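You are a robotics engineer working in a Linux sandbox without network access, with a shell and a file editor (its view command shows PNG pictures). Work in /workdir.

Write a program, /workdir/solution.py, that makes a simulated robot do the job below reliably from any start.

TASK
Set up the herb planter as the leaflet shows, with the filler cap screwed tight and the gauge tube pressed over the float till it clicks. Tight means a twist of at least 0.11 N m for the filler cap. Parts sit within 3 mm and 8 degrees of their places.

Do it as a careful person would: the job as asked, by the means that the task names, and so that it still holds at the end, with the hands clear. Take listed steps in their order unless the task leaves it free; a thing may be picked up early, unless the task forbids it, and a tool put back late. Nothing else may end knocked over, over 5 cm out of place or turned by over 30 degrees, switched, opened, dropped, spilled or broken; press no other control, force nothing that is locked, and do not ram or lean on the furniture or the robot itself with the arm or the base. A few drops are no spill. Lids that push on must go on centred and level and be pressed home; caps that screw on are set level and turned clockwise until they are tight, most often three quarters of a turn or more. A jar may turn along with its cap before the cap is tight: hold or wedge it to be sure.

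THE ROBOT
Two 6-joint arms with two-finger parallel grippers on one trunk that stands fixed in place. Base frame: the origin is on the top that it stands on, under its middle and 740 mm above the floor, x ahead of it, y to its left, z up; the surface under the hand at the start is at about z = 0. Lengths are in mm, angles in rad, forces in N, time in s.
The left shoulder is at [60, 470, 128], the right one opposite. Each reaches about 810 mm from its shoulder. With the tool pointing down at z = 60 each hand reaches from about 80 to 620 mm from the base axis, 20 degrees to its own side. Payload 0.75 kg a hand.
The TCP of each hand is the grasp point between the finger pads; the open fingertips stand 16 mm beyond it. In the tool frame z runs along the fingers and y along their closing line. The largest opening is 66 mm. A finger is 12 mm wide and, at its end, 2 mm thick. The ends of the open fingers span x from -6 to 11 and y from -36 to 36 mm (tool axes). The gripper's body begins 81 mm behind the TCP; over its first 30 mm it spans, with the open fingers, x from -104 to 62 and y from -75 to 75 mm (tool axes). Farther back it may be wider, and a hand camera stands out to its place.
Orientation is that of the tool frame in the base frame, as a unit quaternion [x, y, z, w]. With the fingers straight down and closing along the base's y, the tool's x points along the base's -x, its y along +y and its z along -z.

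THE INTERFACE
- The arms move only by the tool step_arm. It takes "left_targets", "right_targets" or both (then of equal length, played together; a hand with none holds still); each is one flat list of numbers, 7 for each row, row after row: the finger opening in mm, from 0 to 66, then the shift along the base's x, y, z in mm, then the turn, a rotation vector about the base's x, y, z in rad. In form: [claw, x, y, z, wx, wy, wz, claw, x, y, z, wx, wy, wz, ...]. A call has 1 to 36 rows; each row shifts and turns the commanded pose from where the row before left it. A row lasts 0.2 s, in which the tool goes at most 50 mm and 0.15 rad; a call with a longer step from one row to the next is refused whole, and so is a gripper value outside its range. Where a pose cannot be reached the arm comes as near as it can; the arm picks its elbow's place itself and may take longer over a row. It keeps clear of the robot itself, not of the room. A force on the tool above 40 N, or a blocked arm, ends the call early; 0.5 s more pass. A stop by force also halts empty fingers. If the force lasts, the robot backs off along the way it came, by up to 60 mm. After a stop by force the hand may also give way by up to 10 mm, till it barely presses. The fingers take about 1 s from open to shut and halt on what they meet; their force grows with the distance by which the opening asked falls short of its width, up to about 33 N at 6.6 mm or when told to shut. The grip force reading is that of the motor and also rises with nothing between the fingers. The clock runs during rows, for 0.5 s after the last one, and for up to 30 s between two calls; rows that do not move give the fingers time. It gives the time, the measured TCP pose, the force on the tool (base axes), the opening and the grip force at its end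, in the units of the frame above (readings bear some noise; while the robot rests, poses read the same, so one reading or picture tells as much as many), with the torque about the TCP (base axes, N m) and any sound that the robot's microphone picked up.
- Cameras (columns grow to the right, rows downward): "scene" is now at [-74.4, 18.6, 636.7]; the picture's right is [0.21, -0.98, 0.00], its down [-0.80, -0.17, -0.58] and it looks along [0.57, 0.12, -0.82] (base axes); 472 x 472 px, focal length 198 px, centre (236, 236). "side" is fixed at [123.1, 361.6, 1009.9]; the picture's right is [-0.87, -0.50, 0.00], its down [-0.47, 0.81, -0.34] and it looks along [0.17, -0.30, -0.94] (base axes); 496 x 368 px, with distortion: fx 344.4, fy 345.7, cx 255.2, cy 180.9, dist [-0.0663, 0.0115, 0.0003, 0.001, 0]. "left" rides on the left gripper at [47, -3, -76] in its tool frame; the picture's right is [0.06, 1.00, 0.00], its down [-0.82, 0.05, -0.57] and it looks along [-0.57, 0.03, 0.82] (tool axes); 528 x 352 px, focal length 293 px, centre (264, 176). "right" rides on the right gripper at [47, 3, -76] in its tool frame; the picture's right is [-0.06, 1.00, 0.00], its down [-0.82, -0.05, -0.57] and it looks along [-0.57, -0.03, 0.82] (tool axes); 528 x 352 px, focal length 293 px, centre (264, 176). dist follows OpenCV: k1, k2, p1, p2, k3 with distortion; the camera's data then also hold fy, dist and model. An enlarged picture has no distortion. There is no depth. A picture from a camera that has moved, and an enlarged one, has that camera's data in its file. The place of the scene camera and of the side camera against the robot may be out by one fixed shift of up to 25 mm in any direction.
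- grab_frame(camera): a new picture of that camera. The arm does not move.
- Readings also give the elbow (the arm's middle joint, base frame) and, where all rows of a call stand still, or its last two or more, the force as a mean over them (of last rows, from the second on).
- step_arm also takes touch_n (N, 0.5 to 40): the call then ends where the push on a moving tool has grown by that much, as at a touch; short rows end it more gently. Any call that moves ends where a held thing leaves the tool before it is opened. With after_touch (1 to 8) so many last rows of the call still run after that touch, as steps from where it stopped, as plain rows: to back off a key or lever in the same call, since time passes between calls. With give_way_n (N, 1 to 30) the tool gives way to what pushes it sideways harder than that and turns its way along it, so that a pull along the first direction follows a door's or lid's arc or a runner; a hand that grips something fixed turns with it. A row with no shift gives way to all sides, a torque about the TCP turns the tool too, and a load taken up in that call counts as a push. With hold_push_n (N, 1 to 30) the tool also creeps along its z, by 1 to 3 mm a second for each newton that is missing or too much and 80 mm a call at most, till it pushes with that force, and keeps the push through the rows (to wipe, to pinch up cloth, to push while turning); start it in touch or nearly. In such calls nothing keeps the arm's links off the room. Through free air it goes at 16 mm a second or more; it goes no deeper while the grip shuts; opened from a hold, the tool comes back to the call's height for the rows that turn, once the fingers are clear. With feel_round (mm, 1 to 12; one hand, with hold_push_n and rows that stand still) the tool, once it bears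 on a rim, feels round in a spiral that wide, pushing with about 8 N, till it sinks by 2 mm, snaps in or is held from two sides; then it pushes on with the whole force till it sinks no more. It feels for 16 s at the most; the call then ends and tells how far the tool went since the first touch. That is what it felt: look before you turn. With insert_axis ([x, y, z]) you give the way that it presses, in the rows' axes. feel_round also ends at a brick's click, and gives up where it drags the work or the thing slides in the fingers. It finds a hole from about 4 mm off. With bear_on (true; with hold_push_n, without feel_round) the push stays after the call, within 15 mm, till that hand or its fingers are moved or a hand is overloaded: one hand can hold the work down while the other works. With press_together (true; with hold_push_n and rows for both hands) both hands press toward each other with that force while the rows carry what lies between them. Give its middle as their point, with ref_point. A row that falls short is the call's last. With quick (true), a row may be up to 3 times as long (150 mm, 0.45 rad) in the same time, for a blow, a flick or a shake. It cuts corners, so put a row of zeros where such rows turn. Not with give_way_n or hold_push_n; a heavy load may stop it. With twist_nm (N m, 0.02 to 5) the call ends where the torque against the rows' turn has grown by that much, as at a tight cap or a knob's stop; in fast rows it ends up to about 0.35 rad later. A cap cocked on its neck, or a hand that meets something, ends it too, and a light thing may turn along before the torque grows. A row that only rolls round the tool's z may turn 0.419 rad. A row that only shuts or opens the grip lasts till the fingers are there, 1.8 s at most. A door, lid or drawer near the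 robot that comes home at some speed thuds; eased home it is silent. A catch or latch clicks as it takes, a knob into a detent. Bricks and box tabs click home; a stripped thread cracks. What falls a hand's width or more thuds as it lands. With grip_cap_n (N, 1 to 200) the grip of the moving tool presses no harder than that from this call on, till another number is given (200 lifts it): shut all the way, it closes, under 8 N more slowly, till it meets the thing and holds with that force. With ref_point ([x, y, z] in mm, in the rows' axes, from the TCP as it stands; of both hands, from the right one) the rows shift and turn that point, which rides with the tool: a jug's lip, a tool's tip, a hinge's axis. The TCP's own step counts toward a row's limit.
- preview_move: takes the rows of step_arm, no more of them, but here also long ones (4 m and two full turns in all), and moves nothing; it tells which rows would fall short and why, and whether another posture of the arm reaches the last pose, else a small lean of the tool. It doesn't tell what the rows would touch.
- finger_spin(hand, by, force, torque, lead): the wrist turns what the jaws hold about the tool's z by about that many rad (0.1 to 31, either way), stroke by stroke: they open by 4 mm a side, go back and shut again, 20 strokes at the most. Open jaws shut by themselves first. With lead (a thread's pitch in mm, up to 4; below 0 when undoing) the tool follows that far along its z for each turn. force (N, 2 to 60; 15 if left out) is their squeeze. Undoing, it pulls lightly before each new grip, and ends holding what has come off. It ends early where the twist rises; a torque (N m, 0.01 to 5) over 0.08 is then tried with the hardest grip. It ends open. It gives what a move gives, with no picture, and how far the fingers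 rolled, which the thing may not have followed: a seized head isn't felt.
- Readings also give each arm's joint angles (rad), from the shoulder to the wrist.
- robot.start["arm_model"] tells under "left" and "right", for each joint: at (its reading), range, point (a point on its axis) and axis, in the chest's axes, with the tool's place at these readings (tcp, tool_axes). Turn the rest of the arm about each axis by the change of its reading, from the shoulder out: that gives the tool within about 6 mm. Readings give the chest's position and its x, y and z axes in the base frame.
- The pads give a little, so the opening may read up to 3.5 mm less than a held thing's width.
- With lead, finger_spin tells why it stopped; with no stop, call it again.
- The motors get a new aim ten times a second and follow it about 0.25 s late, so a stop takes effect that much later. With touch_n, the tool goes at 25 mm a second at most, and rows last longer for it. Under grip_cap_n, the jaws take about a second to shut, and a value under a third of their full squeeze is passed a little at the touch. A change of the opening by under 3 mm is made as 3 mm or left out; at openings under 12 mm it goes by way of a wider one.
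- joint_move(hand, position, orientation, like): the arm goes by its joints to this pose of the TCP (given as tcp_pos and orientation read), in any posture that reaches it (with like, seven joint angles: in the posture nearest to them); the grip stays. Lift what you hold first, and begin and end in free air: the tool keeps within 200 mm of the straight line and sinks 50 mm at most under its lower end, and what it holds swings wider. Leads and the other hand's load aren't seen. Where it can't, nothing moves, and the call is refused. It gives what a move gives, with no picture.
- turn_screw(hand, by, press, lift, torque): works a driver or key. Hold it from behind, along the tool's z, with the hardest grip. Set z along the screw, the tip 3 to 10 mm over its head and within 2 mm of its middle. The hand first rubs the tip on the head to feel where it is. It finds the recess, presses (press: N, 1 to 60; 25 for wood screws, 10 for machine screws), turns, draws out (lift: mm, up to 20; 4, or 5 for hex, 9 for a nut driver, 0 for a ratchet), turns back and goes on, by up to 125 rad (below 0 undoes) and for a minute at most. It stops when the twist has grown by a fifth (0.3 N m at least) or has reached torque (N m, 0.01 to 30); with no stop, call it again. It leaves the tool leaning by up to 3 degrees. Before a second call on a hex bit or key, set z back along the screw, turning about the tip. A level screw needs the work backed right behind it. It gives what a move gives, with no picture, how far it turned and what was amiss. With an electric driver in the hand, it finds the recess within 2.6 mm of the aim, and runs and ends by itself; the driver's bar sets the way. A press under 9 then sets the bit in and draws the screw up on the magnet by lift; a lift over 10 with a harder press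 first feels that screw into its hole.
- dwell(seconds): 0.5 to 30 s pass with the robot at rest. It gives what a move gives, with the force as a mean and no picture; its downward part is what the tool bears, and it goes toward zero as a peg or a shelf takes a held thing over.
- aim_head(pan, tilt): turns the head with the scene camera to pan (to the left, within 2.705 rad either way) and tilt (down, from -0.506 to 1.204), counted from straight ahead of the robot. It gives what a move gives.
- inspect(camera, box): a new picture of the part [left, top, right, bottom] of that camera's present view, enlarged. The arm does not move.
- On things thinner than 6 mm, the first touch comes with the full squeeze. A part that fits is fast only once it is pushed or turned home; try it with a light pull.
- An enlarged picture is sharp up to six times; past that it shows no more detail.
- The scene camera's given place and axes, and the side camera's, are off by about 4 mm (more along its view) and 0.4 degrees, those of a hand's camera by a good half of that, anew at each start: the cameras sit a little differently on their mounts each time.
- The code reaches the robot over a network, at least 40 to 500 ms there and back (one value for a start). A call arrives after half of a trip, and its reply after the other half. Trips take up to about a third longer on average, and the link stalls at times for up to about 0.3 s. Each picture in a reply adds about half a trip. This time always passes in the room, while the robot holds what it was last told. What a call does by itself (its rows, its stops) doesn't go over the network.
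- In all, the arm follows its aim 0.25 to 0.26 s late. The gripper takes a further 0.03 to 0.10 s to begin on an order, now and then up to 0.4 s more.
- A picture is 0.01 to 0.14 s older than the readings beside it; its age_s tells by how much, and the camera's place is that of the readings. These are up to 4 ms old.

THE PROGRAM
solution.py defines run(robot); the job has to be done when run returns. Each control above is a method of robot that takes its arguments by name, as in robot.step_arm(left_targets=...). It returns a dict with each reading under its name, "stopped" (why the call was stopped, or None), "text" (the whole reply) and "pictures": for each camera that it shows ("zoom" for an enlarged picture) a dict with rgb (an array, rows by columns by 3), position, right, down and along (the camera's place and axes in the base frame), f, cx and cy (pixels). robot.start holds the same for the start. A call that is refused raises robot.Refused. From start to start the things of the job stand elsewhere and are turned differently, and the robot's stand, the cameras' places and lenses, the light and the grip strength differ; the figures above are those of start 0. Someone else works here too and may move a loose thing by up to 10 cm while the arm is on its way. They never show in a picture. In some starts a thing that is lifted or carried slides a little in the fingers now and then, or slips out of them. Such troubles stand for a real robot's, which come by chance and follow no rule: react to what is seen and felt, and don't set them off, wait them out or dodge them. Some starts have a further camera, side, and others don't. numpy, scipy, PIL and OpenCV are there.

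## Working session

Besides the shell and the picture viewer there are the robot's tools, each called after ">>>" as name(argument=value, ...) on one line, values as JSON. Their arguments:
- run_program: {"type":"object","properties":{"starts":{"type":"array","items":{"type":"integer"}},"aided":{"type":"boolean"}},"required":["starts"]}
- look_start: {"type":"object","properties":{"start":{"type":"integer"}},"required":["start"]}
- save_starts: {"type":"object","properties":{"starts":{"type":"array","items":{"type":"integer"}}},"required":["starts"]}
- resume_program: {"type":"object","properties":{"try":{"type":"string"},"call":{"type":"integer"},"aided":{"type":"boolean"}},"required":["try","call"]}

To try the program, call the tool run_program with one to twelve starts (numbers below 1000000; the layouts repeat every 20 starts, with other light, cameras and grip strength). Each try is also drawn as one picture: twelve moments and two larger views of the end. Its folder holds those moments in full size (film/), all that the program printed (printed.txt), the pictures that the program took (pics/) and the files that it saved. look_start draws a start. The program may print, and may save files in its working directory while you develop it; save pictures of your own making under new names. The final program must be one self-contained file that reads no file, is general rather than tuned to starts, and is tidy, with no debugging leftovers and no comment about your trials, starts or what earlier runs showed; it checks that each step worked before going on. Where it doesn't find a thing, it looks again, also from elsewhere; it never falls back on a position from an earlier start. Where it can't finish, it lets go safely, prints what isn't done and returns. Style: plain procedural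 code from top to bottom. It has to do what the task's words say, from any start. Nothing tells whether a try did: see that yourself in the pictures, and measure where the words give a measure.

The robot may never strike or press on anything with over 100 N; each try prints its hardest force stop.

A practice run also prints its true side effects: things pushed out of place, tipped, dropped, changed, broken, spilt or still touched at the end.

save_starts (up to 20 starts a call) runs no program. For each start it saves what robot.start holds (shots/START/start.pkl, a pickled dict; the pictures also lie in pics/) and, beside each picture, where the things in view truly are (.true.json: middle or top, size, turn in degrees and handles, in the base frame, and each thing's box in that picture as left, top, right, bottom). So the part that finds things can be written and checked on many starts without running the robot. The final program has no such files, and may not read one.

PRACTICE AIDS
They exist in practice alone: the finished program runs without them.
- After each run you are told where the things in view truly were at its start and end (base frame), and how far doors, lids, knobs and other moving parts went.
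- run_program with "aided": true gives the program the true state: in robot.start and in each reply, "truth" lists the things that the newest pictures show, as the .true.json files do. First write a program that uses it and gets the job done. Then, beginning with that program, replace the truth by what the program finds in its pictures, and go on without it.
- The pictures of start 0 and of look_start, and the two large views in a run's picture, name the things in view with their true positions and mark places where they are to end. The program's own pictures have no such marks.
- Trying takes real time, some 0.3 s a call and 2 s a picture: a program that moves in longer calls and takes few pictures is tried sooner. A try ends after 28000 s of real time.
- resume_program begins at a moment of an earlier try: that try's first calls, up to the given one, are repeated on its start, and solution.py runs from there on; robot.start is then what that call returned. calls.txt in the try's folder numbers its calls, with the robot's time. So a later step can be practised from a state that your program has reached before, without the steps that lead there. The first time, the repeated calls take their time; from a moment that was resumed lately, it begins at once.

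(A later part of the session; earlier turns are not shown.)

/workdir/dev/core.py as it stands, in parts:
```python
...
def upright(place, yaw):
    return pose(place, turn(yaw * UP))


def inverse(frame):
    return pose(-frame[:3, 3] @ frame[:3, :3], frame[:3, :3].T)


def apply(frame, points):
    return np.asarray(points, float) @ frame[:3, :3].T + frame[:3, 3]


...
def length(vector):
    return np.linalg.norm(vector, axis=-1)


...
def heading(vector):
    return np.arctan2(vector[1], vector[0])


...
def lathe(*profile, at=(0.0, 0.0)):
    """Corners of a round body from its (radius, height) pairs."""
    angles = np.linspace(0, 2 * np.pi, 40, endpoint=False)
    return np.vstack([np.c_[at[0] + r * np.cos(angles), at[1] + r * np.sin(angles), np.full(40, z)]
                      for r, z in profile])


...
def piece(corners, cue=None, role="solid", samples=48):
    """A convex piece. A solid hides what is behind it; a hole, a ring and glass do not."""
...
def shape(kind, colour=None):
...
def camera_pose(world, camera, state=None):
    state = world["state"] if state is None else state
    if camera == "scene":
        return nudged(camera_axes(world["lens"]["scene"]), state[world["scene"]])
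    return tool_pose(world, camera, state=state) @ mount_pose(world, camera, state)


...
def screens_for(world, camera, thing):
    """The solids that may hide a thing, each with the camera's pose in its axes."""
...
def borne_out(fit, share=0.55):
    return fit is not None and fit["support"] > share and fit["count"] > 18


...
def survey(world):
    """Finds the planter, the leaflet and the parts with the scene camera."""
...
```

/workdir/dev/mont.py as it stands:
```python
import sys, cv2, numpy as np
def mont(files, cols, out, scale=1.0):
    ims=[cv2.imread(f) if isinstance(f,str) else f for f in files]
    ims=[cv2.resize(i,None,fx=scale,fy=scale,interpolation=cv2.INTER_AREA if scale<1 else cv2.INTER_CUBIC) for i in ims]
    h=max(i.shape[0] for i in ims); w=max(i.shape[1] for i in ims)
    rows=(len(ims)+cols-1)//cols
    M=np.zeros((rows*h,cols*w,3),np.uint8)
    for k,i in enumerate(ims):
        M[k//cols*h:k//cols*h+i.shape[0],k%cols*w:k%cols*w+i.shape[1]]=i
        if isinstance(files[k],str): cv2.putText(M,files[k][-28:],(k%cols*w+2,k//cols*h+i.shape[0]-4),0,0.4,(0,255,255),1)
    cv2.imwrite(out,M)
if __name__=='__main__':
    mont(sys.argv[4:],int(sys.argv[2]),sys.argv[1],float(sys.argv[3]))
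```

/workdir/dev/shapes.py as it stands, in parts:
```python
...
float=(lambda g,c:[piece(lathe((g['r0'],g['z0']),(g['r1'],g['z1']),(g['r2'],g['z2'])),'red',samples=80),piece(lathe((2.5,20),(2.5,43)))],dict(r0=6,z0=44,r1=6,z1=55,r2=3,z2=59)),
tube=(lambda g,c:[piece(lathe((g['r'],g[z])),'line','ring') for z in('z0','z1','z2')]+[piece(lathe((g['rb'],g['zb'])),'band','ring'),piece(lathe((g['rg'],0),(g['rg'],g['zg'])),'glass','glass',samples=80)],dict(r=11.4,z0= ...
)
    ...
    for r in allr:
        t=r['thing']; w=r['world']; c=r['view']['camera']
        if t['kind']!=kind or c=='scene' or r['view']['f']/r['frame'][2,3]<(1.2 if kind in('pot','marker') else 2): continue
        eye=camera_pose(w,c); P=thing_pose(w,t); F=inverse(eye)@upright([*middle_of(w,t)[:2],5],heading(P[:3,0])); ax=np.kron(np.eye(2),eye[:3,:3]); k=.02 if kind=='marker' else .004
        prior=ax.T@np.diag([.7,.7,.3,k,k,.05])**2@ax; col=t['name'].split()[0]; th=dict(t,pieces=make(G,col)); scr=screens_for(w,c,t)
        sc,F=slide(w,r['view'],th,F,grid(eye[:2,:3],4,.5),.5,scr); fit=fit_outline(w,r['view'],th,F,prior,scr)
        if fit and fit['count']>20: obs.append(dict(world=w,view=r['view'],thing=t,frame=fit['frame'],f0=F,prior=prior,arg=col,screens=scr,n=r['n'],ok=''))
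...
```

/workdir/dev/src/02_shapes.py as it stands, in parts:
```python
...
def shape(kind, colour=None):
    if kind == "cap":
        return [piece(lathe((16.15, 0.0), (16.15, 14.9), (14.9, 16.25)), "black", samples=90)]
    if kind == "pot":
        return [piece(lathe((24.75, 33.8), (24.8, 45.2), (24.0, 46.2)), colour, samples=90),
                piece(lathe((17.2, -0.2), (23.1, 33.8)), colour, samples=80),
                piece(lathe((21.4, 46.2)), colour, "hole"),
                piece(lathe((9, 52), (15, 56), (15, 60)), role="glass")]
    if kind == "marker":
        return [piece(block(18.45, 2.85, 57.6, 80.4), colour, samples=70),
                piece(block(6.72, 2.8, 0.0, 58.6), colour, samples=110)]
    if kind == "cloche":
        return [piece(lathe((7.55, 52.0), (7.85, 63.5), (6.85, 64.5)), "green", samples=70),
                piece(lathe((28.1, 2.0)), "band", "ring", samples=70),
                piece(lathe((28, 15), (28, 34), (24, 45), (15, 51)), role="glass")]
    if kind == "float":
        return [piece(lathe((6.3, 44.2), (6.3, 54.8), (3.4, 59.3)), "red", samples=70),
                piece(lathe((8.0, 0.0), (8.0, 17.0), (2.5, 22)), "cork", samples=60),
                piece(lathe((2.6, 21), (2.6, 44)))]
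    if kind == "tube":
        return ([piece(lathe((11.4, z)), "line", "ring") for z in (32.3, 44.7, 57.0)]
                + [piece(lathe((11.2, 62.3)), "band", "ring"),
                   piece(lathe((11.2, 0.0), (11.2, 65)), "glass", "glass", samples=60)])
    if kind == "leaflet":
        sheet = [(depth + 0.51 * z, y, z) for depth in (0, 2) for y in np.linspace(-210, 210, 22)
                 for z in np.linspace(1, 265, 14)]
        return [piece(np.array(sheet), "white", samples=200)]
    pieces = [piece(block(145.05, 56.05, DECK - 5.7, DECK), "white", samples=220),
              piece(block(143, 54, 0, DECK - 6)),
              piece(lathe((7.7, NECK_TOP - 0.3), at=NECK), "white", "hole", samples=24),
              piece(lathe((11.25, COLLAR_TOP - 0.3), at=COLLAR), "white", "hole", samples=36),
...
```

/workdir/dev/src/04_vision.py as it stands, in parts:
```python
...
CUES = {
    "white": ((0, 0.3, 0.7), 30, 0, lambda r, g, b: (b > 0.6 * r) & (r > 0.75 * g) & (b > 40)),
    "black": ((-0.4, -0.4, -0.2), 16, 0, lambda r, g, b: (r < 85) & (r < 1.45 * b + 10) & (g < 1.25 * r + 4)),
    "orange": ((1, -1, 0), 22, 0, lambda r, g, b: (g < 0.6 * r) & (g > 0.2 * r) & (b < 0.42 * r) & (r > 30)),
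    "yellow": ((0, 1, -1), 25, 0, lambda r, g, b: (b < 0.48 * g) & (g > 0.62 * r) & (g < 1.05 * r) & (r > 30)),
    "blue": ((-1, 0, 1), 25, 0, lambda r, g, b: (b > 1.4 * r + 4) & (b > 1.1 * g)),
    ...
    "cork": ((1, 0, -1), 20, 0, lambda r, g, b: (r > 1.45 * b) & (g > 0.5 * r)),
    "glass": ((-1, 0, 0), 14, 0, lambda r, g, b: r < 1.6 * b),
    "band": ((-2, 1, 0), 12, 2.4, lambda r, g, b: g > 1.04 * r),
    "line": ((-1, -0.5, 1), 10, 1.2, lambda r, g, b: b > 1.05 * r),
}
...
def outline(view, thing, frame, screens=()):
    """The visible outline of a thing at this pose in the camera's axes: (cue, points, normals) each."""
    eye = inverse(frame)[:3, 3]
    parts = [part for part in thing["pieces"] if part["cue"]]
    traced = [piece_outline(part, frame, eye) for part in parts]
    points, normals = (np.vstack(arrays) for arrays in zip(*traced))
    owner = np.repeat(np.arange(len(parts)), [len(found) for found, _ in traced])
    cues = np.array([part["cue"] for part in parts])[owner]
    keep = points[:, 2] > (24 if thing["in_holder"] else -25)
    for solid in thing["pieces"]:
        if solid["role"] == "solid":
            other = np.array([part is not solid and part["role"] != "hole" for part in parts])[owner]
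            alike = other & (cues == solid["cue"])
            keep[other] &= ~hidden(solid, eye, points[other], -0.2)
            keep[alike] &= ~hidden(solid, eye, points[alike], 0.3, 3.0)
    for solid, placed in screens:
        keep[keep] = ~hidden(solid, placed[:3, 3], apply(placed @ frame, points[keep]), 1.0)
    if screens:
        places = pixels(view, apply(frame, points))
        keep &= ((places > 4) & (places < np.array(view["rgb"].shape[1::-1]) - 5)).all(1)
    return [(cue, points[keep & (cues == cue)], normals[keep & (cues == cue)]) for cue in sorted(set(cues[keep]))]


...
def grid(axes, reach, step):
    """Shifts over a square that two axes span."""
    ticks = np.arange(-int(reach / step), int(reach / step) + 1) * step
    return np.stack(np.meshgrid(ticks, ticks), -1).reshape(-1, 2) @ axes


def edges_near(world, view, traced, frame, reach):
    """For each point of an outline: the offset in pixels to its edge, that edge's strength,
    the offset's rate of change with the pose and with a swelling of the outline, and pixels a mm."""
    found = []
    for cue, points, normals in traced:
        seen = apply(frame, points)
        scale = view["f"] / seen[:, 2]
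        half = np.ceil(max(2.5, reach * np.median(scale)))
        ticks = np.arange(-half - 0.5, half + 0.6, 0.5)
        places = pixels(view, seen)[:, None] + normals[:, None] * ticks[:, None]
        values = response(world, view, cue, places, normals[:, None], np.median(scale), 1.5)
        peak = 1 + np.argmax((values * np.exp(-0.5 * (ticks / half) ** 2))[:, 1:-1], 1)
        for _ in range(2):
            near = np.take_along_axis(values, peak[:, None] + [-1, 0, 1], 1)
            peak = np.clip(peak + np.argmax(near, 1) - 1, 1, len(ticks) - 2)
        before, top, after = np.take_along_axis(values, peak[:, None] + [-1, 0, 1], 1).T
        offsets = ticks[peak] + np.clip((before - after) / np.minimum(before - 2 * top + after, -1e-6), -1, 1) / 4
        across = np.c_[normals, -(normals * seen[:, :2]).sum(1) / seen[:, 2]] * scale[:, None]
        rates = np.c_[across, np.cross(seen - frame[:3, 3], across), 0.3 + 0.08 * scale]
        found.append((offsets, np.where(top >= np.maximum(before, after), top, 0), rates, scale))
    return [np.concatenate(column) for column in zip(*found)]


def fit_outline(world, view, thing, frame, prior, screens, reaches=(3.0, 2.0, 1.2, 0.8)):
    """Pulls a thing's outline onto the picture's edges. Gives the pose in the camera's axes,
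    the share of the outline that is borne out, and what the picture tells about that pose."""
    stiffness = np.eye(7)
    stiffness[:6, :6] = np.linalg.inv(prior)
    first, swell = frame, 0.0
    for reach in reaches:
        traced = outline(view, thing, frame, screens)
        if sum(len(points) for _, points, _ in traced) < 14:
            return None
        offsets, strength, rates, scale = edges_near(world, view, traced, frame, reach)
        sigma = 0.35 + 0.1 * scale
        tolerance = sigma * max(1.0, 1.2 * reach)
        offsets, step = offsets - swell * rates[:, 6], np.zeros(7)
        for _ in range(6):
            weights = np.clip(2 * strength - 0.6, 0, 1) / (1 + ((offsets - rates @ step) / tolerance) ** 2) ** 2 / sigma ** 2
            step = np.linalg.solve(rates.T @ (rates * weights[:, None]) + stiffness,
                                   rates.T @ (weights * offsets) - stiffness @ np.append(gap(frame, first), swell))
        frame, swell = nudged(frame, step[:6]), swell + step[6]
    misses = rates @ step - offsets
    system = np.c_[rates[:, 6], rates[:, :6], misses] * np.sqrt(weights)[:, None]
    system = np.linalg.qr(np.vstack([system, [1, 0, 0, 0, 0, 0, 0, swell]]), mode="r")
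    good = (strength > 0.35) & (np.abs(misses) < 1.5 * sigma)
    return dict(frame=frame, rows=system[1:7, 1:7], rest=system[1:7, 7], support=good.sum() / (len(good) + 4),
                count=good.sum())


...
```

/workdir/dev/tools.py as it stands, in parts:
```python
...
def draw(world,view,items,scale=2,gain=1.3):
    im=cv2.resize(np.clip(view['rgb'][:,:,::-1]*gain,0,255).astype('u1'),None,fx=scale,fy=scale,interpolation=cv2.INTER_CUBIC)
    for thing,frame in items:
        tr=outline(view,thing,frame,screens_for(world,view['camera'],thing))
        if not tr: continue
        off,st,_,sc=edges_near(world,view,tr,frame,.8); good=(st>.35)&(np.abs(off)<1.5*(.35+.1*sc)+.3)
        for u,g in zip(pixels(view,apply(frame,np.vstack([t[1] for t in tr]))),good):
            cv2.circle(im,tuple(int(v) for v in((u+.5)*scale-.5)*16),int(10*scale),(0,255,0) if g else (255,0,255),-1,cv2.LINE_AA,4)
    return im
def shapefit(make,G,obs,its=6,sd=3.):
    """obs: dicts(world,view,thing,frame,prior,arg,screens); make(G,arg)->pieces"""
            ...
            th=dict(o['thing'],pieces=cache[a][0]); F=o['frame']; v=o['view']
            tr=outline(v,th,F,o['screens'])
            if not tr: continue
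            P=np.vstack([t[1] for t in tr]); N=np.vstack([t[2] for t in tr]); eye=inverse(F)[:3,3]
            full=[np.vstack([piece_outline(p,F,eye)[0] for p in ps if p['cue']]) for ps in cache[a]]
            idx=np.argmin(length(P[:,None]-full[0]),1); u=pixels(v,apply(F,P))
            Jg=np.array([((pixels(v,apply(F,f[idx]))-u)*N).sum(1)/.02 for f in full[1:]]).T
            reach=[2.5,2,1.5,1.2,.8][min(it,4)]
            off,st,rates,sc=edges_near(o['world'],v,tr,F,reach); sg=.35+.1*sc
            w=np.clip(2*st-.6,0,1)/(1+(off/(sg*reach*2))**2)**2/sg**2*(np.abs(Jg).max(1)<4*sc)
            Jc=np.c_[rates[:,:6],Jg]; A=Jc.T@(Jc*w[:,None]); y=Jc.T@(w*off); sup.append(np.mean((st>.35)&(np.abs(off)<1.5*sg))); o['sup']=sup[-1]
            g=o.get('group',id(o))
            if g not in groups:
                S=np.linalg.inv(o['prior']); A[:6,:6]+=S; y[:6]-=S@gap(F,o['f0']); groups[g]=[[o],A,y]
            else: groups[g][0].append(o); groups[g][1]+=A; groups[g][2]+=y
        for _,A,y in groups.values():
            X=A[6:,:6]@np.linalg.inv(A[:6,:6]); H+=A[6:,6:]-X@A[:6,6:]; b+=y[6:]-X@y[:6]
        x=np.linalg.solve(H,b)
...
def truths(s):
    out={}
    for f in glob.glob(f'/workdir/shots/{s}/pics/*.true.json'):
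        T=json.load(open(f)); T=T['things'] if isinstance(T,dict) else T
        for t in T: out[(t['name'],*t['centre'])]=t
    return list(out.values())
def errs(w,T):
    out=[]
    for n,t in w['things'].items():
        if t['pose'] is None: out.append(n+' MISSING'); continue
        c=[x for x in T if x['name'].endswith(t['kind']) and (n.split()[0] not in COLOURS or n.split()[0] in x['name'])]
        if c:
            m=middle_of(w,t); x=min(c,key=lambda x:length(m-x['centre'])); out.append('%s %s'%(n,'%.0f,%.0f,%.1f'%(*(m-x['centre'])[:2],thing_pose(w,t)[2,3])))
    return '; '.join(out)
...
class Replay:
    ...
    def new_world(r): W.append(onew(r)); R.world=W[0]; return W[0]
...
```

View /tmp/m.png

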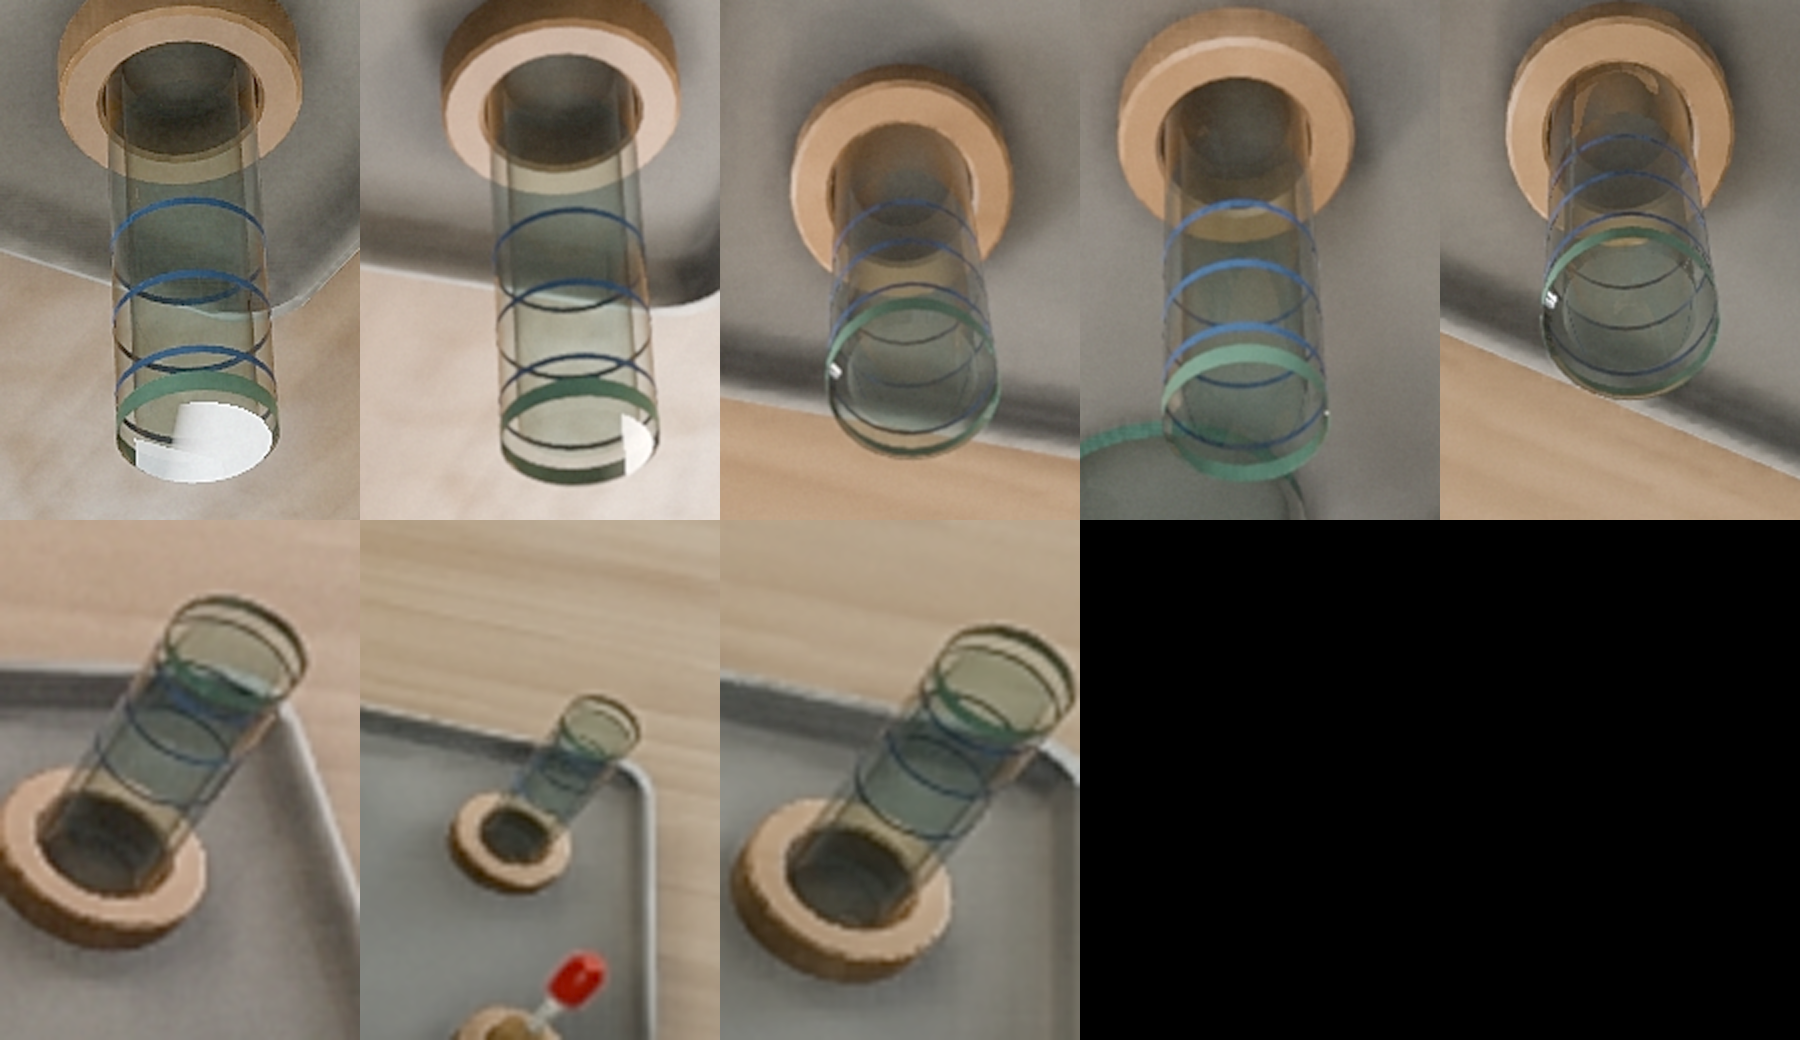

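```bash
cd /workdir && python3 - <<'E'
s=open('dev/src/04_vision.py').read()
s=s.replace('''    for solid in thing["pieces"]:
        if solid["role"] == "solid":
            other''','''    facing = np.abs((points * (eye - points))[:, :2].sum(1)) > 0.5 * length(points[:, :2]) * length((eye - points)[:, :2])
    keep &= facing | np.array([part["role"] != "ring" for part in parts])[owner]
    for solid in thing["pieces"]:
        if solid["role"] == "solid":
            other''')
open('dev/src/04_vision.py','w').write(s)
s=open('dev/shapes.py').read()
s=s.replace("'glass','glass',samples=80)],dict(","'glass','glass',samples=80),piece(lathe((g['ro'],0),(g['ro'],g['zh']-.6),(g['ro']-.6,g['zh'])),'cork','glass',90),piece(lathe((g['ri'],g['zh'])),'cork','hole')],dict(ro=17.5,zh=10,ri=12.3,").replace("grid(eye[:2,:3],4,.5)","grid(eye[:2,:3],7,.5)")
open('dev/shapes.py','w').write(s)
E
cat dev/src/*.py > dev/core.py; export OMP_NUM_THREADS=1 OPENBLAS_NUM_THREADS=1; sed -i 's/np.diag(\[.7,.7,.3,k,k,.05\])/np.diag([1.5,1.5,.3,k,k,.05])/' dev/shapes.py; cat >> dev/shapes.py <<'E'
if len(sys.argv)==2: pickle.dump([dict(o,thing=dict(o['thing'],pieces=make(G,o['arg']))) for o in obs],open(f'/tmp/obs_{kind}.pkl','wb'))
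E
python3 dev/shapes.py tube; python3 dev/shapes.py cloche
cat > dev/a.py <<'E'
from tools import *
def rate(obs,cue):
    out=[]
    for o in obs:
        o['view']['cues'].clear()
        tr=[t for t in outline(o['view'],o['thing'],o['frame'],o['screens']) if t[0]==cue]
        off,st,_,sc=edges_near(o['world'],o['view'],tr,o['frame'],.8); out.append((np.mean((st>.35)&(np.abs(off)<1.5*(.35+.1*sc))),np.mean(st>.35),np.median(st)))
    return np.array(out)
T=pickle.load(open('/tmp/obs_tube.pkl','rb')); C=pickle.load(open('/tmp/obs_cloche.pkl','rb'))
lax=lambda r,g,b: b>.6*r
for mix,ring in (((-1,-.5,1),1.2),((-1,0,0),1.2),((-1,0,.4),1.2),((-1,0,.7),1.2),((-1,0,.4),1.6),((-1,-.3,.5),1.2)):
    CUES['line']=(mix,10,ring,lax); o=rate(T,'line'); print('line',mix,ring,o[:,0],o.mean(0))
lax=lambda r,g,b: g>.9*r
for mix,ring in (((-2,1,0),2.4),((-2,1.5,0),2.4),((-2,2,0),2.4),((-2,1.5,0),3.2),((-2,2,-.5),2.8)):
    CUES['band']=(mix,12,ring,lax)
    for X in (T,C): o=rate(X,'band'); print('band',mix,ring,o[:,0],o.mean(0))
for mix in ((-1,0,0),(-2,1,0),(-2,1.5,0)):
    CUES['glass']=(mix,10,0,CUES['glass'][3]); o=rate(T,'glass'); print('glass',mix,o[:,0],o.mean(0))
o=rate(C,'green'); print('green',o[:,0],o[:,1],o.mean(0))
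E
python3 dev/a.py
```

```text
9 support 0.64 ro=17.50(1.50) zh=10.00(1.50) ri=12.30(1.50) r=11.39(0.03) z0=32.50(0.44) z1=44.81(0.41) z2=57.04(0.39) rb=11.32(0.04) zb=62.13(0.37) rg=11.20(0.03) zg=63.64(0.37)
9 support 0.64 ro=17.50(1.50) zh=10.00(1.50) ri=12.30(1.50) r=11.40(0.03) z0=32.42(0.44) z1=44.74(0.41) z2=56.97(0.39) rb=11.33(0.04) zb=62.06(0.37) rg=11.20(0.03) zg=63.58(0.37)
   zoom support [0.59 0.59 0.78 0.6  0.54 0.79 0.49 0.56 0.79]
7 support 0.73 r0=7.37(0.06) z0=50.82(0.42) r1=7.87(0.04) z1=63.18(0.39) rb=28.09(0.08) zb=1.76(0.53)
7 support 0.74 r0=7.37(0.06) z0=50.77(0.42) r1=7.88(0.04) z1=63.14(0.39) rb=28.10(0.08) zb=1.71(0.53)
   zoom support [0.64 0.77 0.48 0.71 0.88 0.77 0.95]
line (-1, -0.5, 1) 1.2 [0.8  0.89 0.89 0.78 0.72 0.86 0.62 0.81 0.86] [0.8  0.86 2.02]
line (-1, 0, 0) 1.2 [0.77 0.65 0.81 0.79 0.49 0.56 0.61 0.51 0.53] [0.64 0.73 1.25]
line (-1, 0, 0.4) 1.2 [0.79 0.88 0.86 0.78 0.57 0.79 0.61 0.73 0.84] [0.76 0.83 1.42]
line (-1, 0, 0.7) 1.2 [0.79 0.84 0.85 0.77 0.59 0.79 0.61 0.74 0.88] [0.76 0.82 1.48]
line (-1, 0, 0.4) 1.6 [0.76 0.8  0.84 0.72 0.55 0.75 0.6  0.62 0.8 ] [0.72 0.79 1.42]
line (-1, -0.3, 0.5) 1.2 [0.81 0.85 0.85 0.77 0.64 0.81 0.62 0.72 0.83] [0.77 0.85 1.71]
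band (-2, 1, 0) 2.4 [0.34 0.31 0.81 0.72 0.56 0.69 0.31 0.47 0.56] [0.53 0.65 1.61]
band (-2, 1, 0) 2.4 [0.6  0.76 0.85 0.62 0.78 0.79 0.95] [0.76 0.89 1.87]
band (-2, 1.5, 0) 2.4 [0.44 0.41 0.94 0.72 0.53 0.88 0.28 0.5  0.97] [0.63 0.76 1.87]
band (-2, 1.5, 0) 2.4 [0.2  0.68 0.59 0.56 0.87 0.62 0.88] [0.63 0.82 1.21]
band (-2, 2, 0) 2.4 [0.38 0.53 0.94 0.78 0.59 0.94 0.44 0.44 0.97] [0.67 0.76 1.5 ]
band (-2, 2, 0) 2.4 [0.   0.35 0.   0.46 0.87 0.06 0.5 ] [0.32 0.45 0.53]
band (-2, 1.5, 0) 3.2 [0.41 0.34 0.78 0.88 0.41 0.47 0.47 0.41 0.62] [0.53 0.68 1.11]
band (-2, 1.5, 0) 3.2 [0.3  0.65 0.46 0.59 0.87 0.6  0.85] [0.62 0.79 1.08]
band (-2, 2, -0.5) 2.8 [0.34 0.53 0.94 0.72 0.47 0.88 0.31 0.56 0.97] [0.64 0.74 1.82]
band (-2, 2, -0.5) 2.8 [0.3  0.65 0.52 0.54 0.89 0.6  0.88] [0.63 0.81 1.21]
glass (-1, 0, 0) [0.53 0.65 0.72 0.87 0.83 0.77 0.6  0.75 0.87] [0.73 0.9  3.17]
glass (-2, 1, 0) [0.49 0.71 0.7  0.83 0.83 0.81 0.6  0.79 0.89] [0.74 0.91 3.53]
glass (-2, 1.5, 0) [0.47 0.65 0.68 0.7  0.79 0.81 0.51 0.77 0.81] [0.69 0.9  2.22]Traceback (most recent call last):
  File "/workdir/dev/a.py", line 19, in <module>
    o=rate(C,'green'); print('green',o[:,0],o[:,1],o.mean(0))
  File "/workdir/dev/a.py", line 7, in rate
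    off,st,_,sc=edges_near(o['world'],o['view'],tr,o['frame'],.8); out.append((np.mean((st>.35)&(np.abs(off)<1.5*(.35+.1*sc))),np.mean(st>.35),np.median(st)))
    ^^^^^^^^^^^
ValueError: not enough values to unpack (expected 4, got 0)
```

```bash
cd /workdir && python3 - <<'E'
s=open('dev/src/04_vision.py').read()
s=s.replace('''"band": ((-2, 1, 0), 12, 2.4, lambda r, g, b: g > 1.04 * r)''','''"band": ((-2, 1.2, 0), 12, 2.4, lambda r, g, b: g > 0.95 * r)''').replace("b > 1.05 * r)","b > 0.7 * r)").replace('"glass": ((-1, 0, 0), 14','"glass": ((-2, 1, 0), 14')
s=s.replace("top, 0), rates, scale))","top, 0), rates,\n                      0.35 + scale * (0.11 + 0.06 * CUES[cue][2])))").replace("and pixels a mm.","and its noise.")
s=s.replace("offsets, strength, rates, scale = edges_near(world, view, traced, frame, reach)\n        sigma = 0.35 + 0.1 * scale\n","offsets, strength, rates, sigma = edges_near(world, view, traced, frame, reach)\n")
open('dev/src/04_vision.py','w').write(s)
s=open('dev/tools.py').read()
s=s.replace("1.5*(.35+.1*sc)+.3","1.5*sc+.3").replace("sg=.35+.1*sc","sg=sc").replace("np.abs(Jg).max(1)<4*sc","np.abs(Jg).max(1)<4*v['f']/apply(F,P)[:,2]")
open('dev/tools.py','w').write(s)
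s=open('dev/shapes.py').read()
s=s.replace("t=r['thing'];","t=dict(r['thing']); t['in_holder']&=kind!='tube';")
open('dev/shapes.py','w').write(s)
E
cat dev/src/*.py > dev/core.py; export OMP_NUM_THREADS=1 OPENBLAS_NUM_THREADS=1; python3 dev/shapes.py tube;  rm -f /tmp/m.png; python3 dev/shapes.py cloche; cp /tmp/m.png /tmp/m1.png
python3 dev/mont.py /tmp/m2.png 4 1.0 runs/009_start2/pics/005_zoom.png runs/009_start19/pics/006_zoom.png runs/009_start13/pics/00{5,7}_zoom.png; python3 -c "
import cv2,numpy as np
a=cv2.imread('/tmp/m1.png');b=cv2.imread('/tmp/m2.png');w=min(a.shape[1],b.shape[1]);cv2.imwrite('/tmp/m.png',np.vstack([a[:,:w],b[:,:w]]))"
```

```text
9 support 0.67 ro=18.78(0.02) zh=0.66(0.07) ri=12.38(0.02) r=11.64(0.02) z0=28.71(0.06) z1=41.27(0.06) z2=53.73(0.07) rb=11.57(0.04) zb=58.92(0.08) rg=11.45(0.02) zg=60.52(0.08)
9 support 0.67 ro=18.81(0.02) zh=0.69(0.06) ri=12.37(0.02) r=11.64(0.02) z0=28.74(0.06) z1=41.29(0.07) z2=53.74(0.08) rb=11.57(0.04) zb=58.93(0.08) rg=11.44(0.02) zg=60.53(0.08)
   zoom support [0.71 0.66 0.8  0.58 0.64 0.72 0.5  0.66 0.75]
7 support 0.8 r0=7.36(0.06) z0=50.75(0.42) r1=7.87(0.04) z1=63.13(0.39) rb=28.12(0.09) zb=1.70(0.53)
7 support 0.8 r0=7.35(0.06) z0=50.65(0.42) r1=7.88(0.04) z1=63.04(0.39) rb=28.13(0.09) zb=1.58(0.53)
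   zoom support [0.72 0.82 0.5  0.76 0.94 0.86 0.98][ WARN:0@0.008] global loadsave.cpp:275 findDecoder imread_('runs/009_start2/pics/005_zoom.png'): can't open/read file: check file path/integrity
Traceback (most recent call last):
  File "/workdir/dev/mont.py", line 13, in <module>
    mont(sys.argv[4:],int(sys.argv[2]),sys.argv[1],float(sys.argv[3]))
    ~~~~^^^^^^^^^^^^^^^^^^^^^^^^^^^^^^^^^^^^^^^^^^^^^^^^^^^^^^^^^^^^^^
  File "/workdir/dev/mont.py", line 4, in mont
    ims=[cv2.resize(i,None,fx=scale,fy=scale,interpolation=cv2.INTER_AREA if scale<1 else cv2.INTER_CUBIC) for i in ims]
         ~~~~~~~~~~^^^^^^^^^^^^^^^^^^^^^^^^^^^^^^^^^^^^^^^^^^^^^^^^^^^^^^^^^^^^^^^^^^^^^^^^^^^^^^^^^^^^^^^
cv2.error: OpenCV(4.12.0) /io/opencv/modules/imgproc/src/resize.cpp:4208: error: (-215:Assertion failed) !ssize.empty() in function 'resize'
```

View /tmp/m.png

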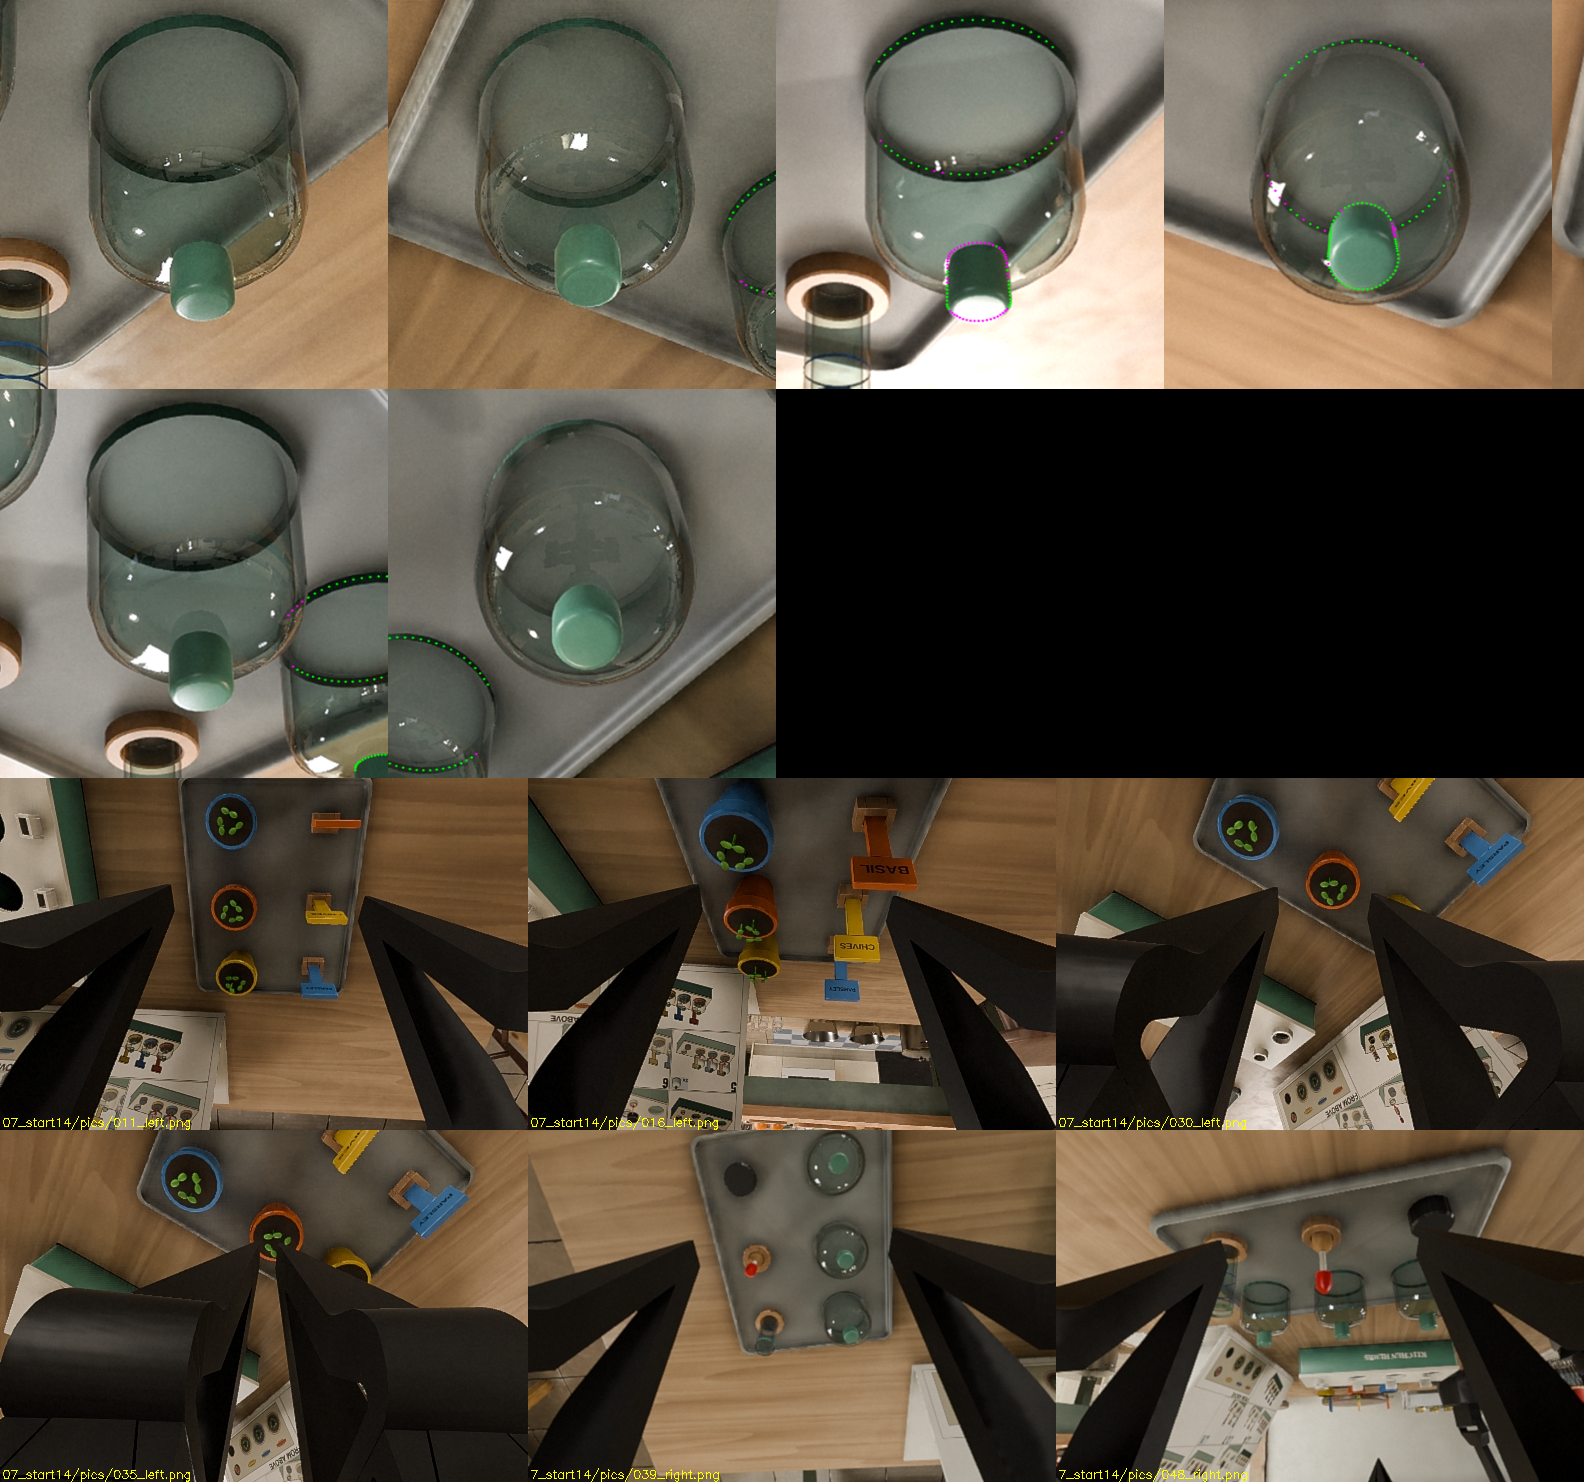

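```bash
cd /workdir && sed -i 's/block(18.45, 2.85, 57.6, 80.4)/block(18.6, 2.9, 56.8, 79.8)/; s/block(6.72, 2.8, 0.0, 58.6)/block(6.78, 2.82, 0.0, 57.8)/; s/lathe((7.55, 52.0), (7.85, 63.5), (6.85, 64.5))/lathe((7.45, 50.9), (7.87, 63.1), (6.87, 64.1))/; s/lathe((28.1, 2.0)), "band", "ring", samples=70/lathe((28.1, 1.7)), "band", "ring", samples=100/; s/(24.75, 33.8), (24.8, 45.2), (24.0, 46.2)/(24.65, 33.8), (24.7, 45.2), (23.9, 46.2)/; s/(17.2, -0.2), (23.1, 33.8)/(17.2, 0.0), (23.0, 33.8)/; s/(21.4, 46.2)/(21.3, 46.2)/; s/(11.2, 62.3)/(11.3, 62.1)/; s/(11.2, 65))/(11.2, 63.7))/' dev/src/02_shapes.py; cat dev/src/*.py > dev/core.py; cat > dev/a.py <<'E'
from tools import *
ims=[]; obs=[]
oscan=core.scan; core.borne_out.__defaults__=(.2,)
def sc(w,v,t,*a):
    f=oscan(w,v,t,*a)
    if t['kind']=='leaflet': obs.append(dict(world=w,view=v,thing=t,frame=f['frame']))
    print('%.2f/%d'%(f['support'],f['count']) if f else '-',end=' '); return f
core.scan=sc
ofind=core.find
def fd(w,t,*a): print('|',t['name'],end=' '); return ofind(w,t,*a)
core.find=fd
for s in (2,13,19):
    R=Replay(f'runs/009_start{s}'); w=R.world=new_world(R); survey(w); print('\n',errs(w,truths(s)))
def make(g,a): return [piece(np.array([(d+x,y,z) for d in(0,2) for y in(-g['w'],g['w']) for x,z in((0,g['z0']),(g['x1'],g['z1']))]),'white',samples=200)]
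G=dict(w=210,z0=1,x1=125,z1=270)
for o in obs:
    eye=camera_pose(o['world'],'scene'); ax=np.kron(np.eye(2),eye[:3,:3]); P=eye@o['frame']; o['f0']=inverse(eye)@upright([*P[:2,3],0],heading(P[:3,0]))
    o['prior']=ax.T@np.diag([20,20,.3,.001,.001,.05])**2@ax; o['screens']=screens_for(o['world'],'scene',o['thing'])
for k in range(3): shapefit(make,G,obs,6,sd=20)
mont([draw(o['world'],o['view'],[(dict(o['thing'],pieces=make(G,0)),o['frame'])],1.2) for o in obs],3,'/tmp/m.png')
E
rm -f /tmp/m.png; python3 dev/a.py
```

```text
| planter 0.96/459 | leaflet 0.65/120 | cap 0.90/85 0.28/26 0.33/31 0.24/23 | float 0.95/70 - - - | tube 0.41/68 - - - | orange pot - - 0.81/124 - | orange marker - - 0.95/96 0.95/96 | cloche 1 0.95/134 0.94/133 - - | blue pot - - 0.89/136 - | blue marker - - 0.95/100 0.92/96 | cloche 2 0.93/131 0.94/132 - - | yellow pot - - 0.84/130 - | yellow marker - - 0.95/98 0.95/98 | cloche 3 0.89/120 0.88/119 - - 
 planter -1,-13,0.0; leaflet -93,-14,3.4; cap -3,-15,5.0; float -3,-15,5.1; tube -1,-16,4.9; orange pot 0,-11,3.6; orange marker -0,-12,5.1; cloche 1 -1,-15,4.3; blue pot 1,-11,2.7; blue marker -1,-13,5.1; cloche 2 -2,-14,5.2; yellow pot 0,-13,4.2; yellow marker -1,-12,5.2; cloche 3 -2,-14,5.1
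| planter 0.93/442 | leaflet 0.58/112 | cap 0.85/80 0.30/28 0.28/26 0.29/27 | float 0.81/60 - - - | tube 0.41/69 - - - | orange pot - - 0.78/120 - | orange marker - - 0.93/94 0.94/95 | cloche 1 0.84/117 0.86/121 - - | blue pot - - 0.90/137 - | blue marker - - 0.96/101 0.96/101 | cloche 2 0.84/118 0.81/113 - - | yellow pot - - 0.75/115 - | yellow marker - - 0.96/99 0.96/99 | cloche 3 0.67/90 0.68/94 - - 
 planter -9,-4,0.0; cap -10,-3,5.0; float -10,-3,5.0; tube -8,-5,4.9; orange pot -7,-2,3.2; orange marker -8,-3,5.2; cloche 1 -10,-3,5.0; blue pot -7,-2,2.4; blue marker -8,-3,5.0; cloche 2 -10,-4,5.1; yellow pot -7,-3,3.9; yellow marker -8,-3,5.2; cloche 3 -10,-3,5.2
| planter 0.86/410 | leaflet 0.51/104 | cap 0.96/90 0.96/90 0.29/27 0.29/27 | float 0.85/63 0.91/67 - - | tube 0.27/45 0.24/41 - - | orange pot - - 0.83/128 0.82/126 | orange marker - - 0.93/82 0.94/95 | cloche 1 - 0.90/127 0.21/26 - | blue pot - - 0.86/132 0.84/129 | blue marker - - 0.96/100 0.96/100 | cloche 2 - 0.87/122 0.22/27 - | yellow pot - - 0.83/128 0.81/126 | yellow marker - - 0.96/100 0.95/99 | cloche 3 - 0.80/111 0.23/28 - 
 planter -2,-10,0.1; cap -3,-10,4.9; float -4,-10,5.0; tube -2,-11,4.9; orange pot 1,-9,3.0; orange marker -0,-9,5.2; cloche 1 -2,-10,4.4; blue pot 1,-9,3.0; blue marker 0,-10,5.0; cloche 2 -3,-11,5.0; yellow pot 2,-9,3.4; yellow marker -0,-10,5.1; cloche 3 -3,-10,5.1
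3 support 0.53 w=211.86(2.60) z0=4.92(8.05) x1=147.94(2.05) z1=262.36(4.72)
3 support 0.68 w=213.92(2.46) z0=-6.52(7.52) x1=152.81(1.84) z1=258.49(4.42)
3 support 0.68 w=214.04(2.47) z0=-6.94(7.55) x1=152.96(1.85) z1=258.34(4.45)
```

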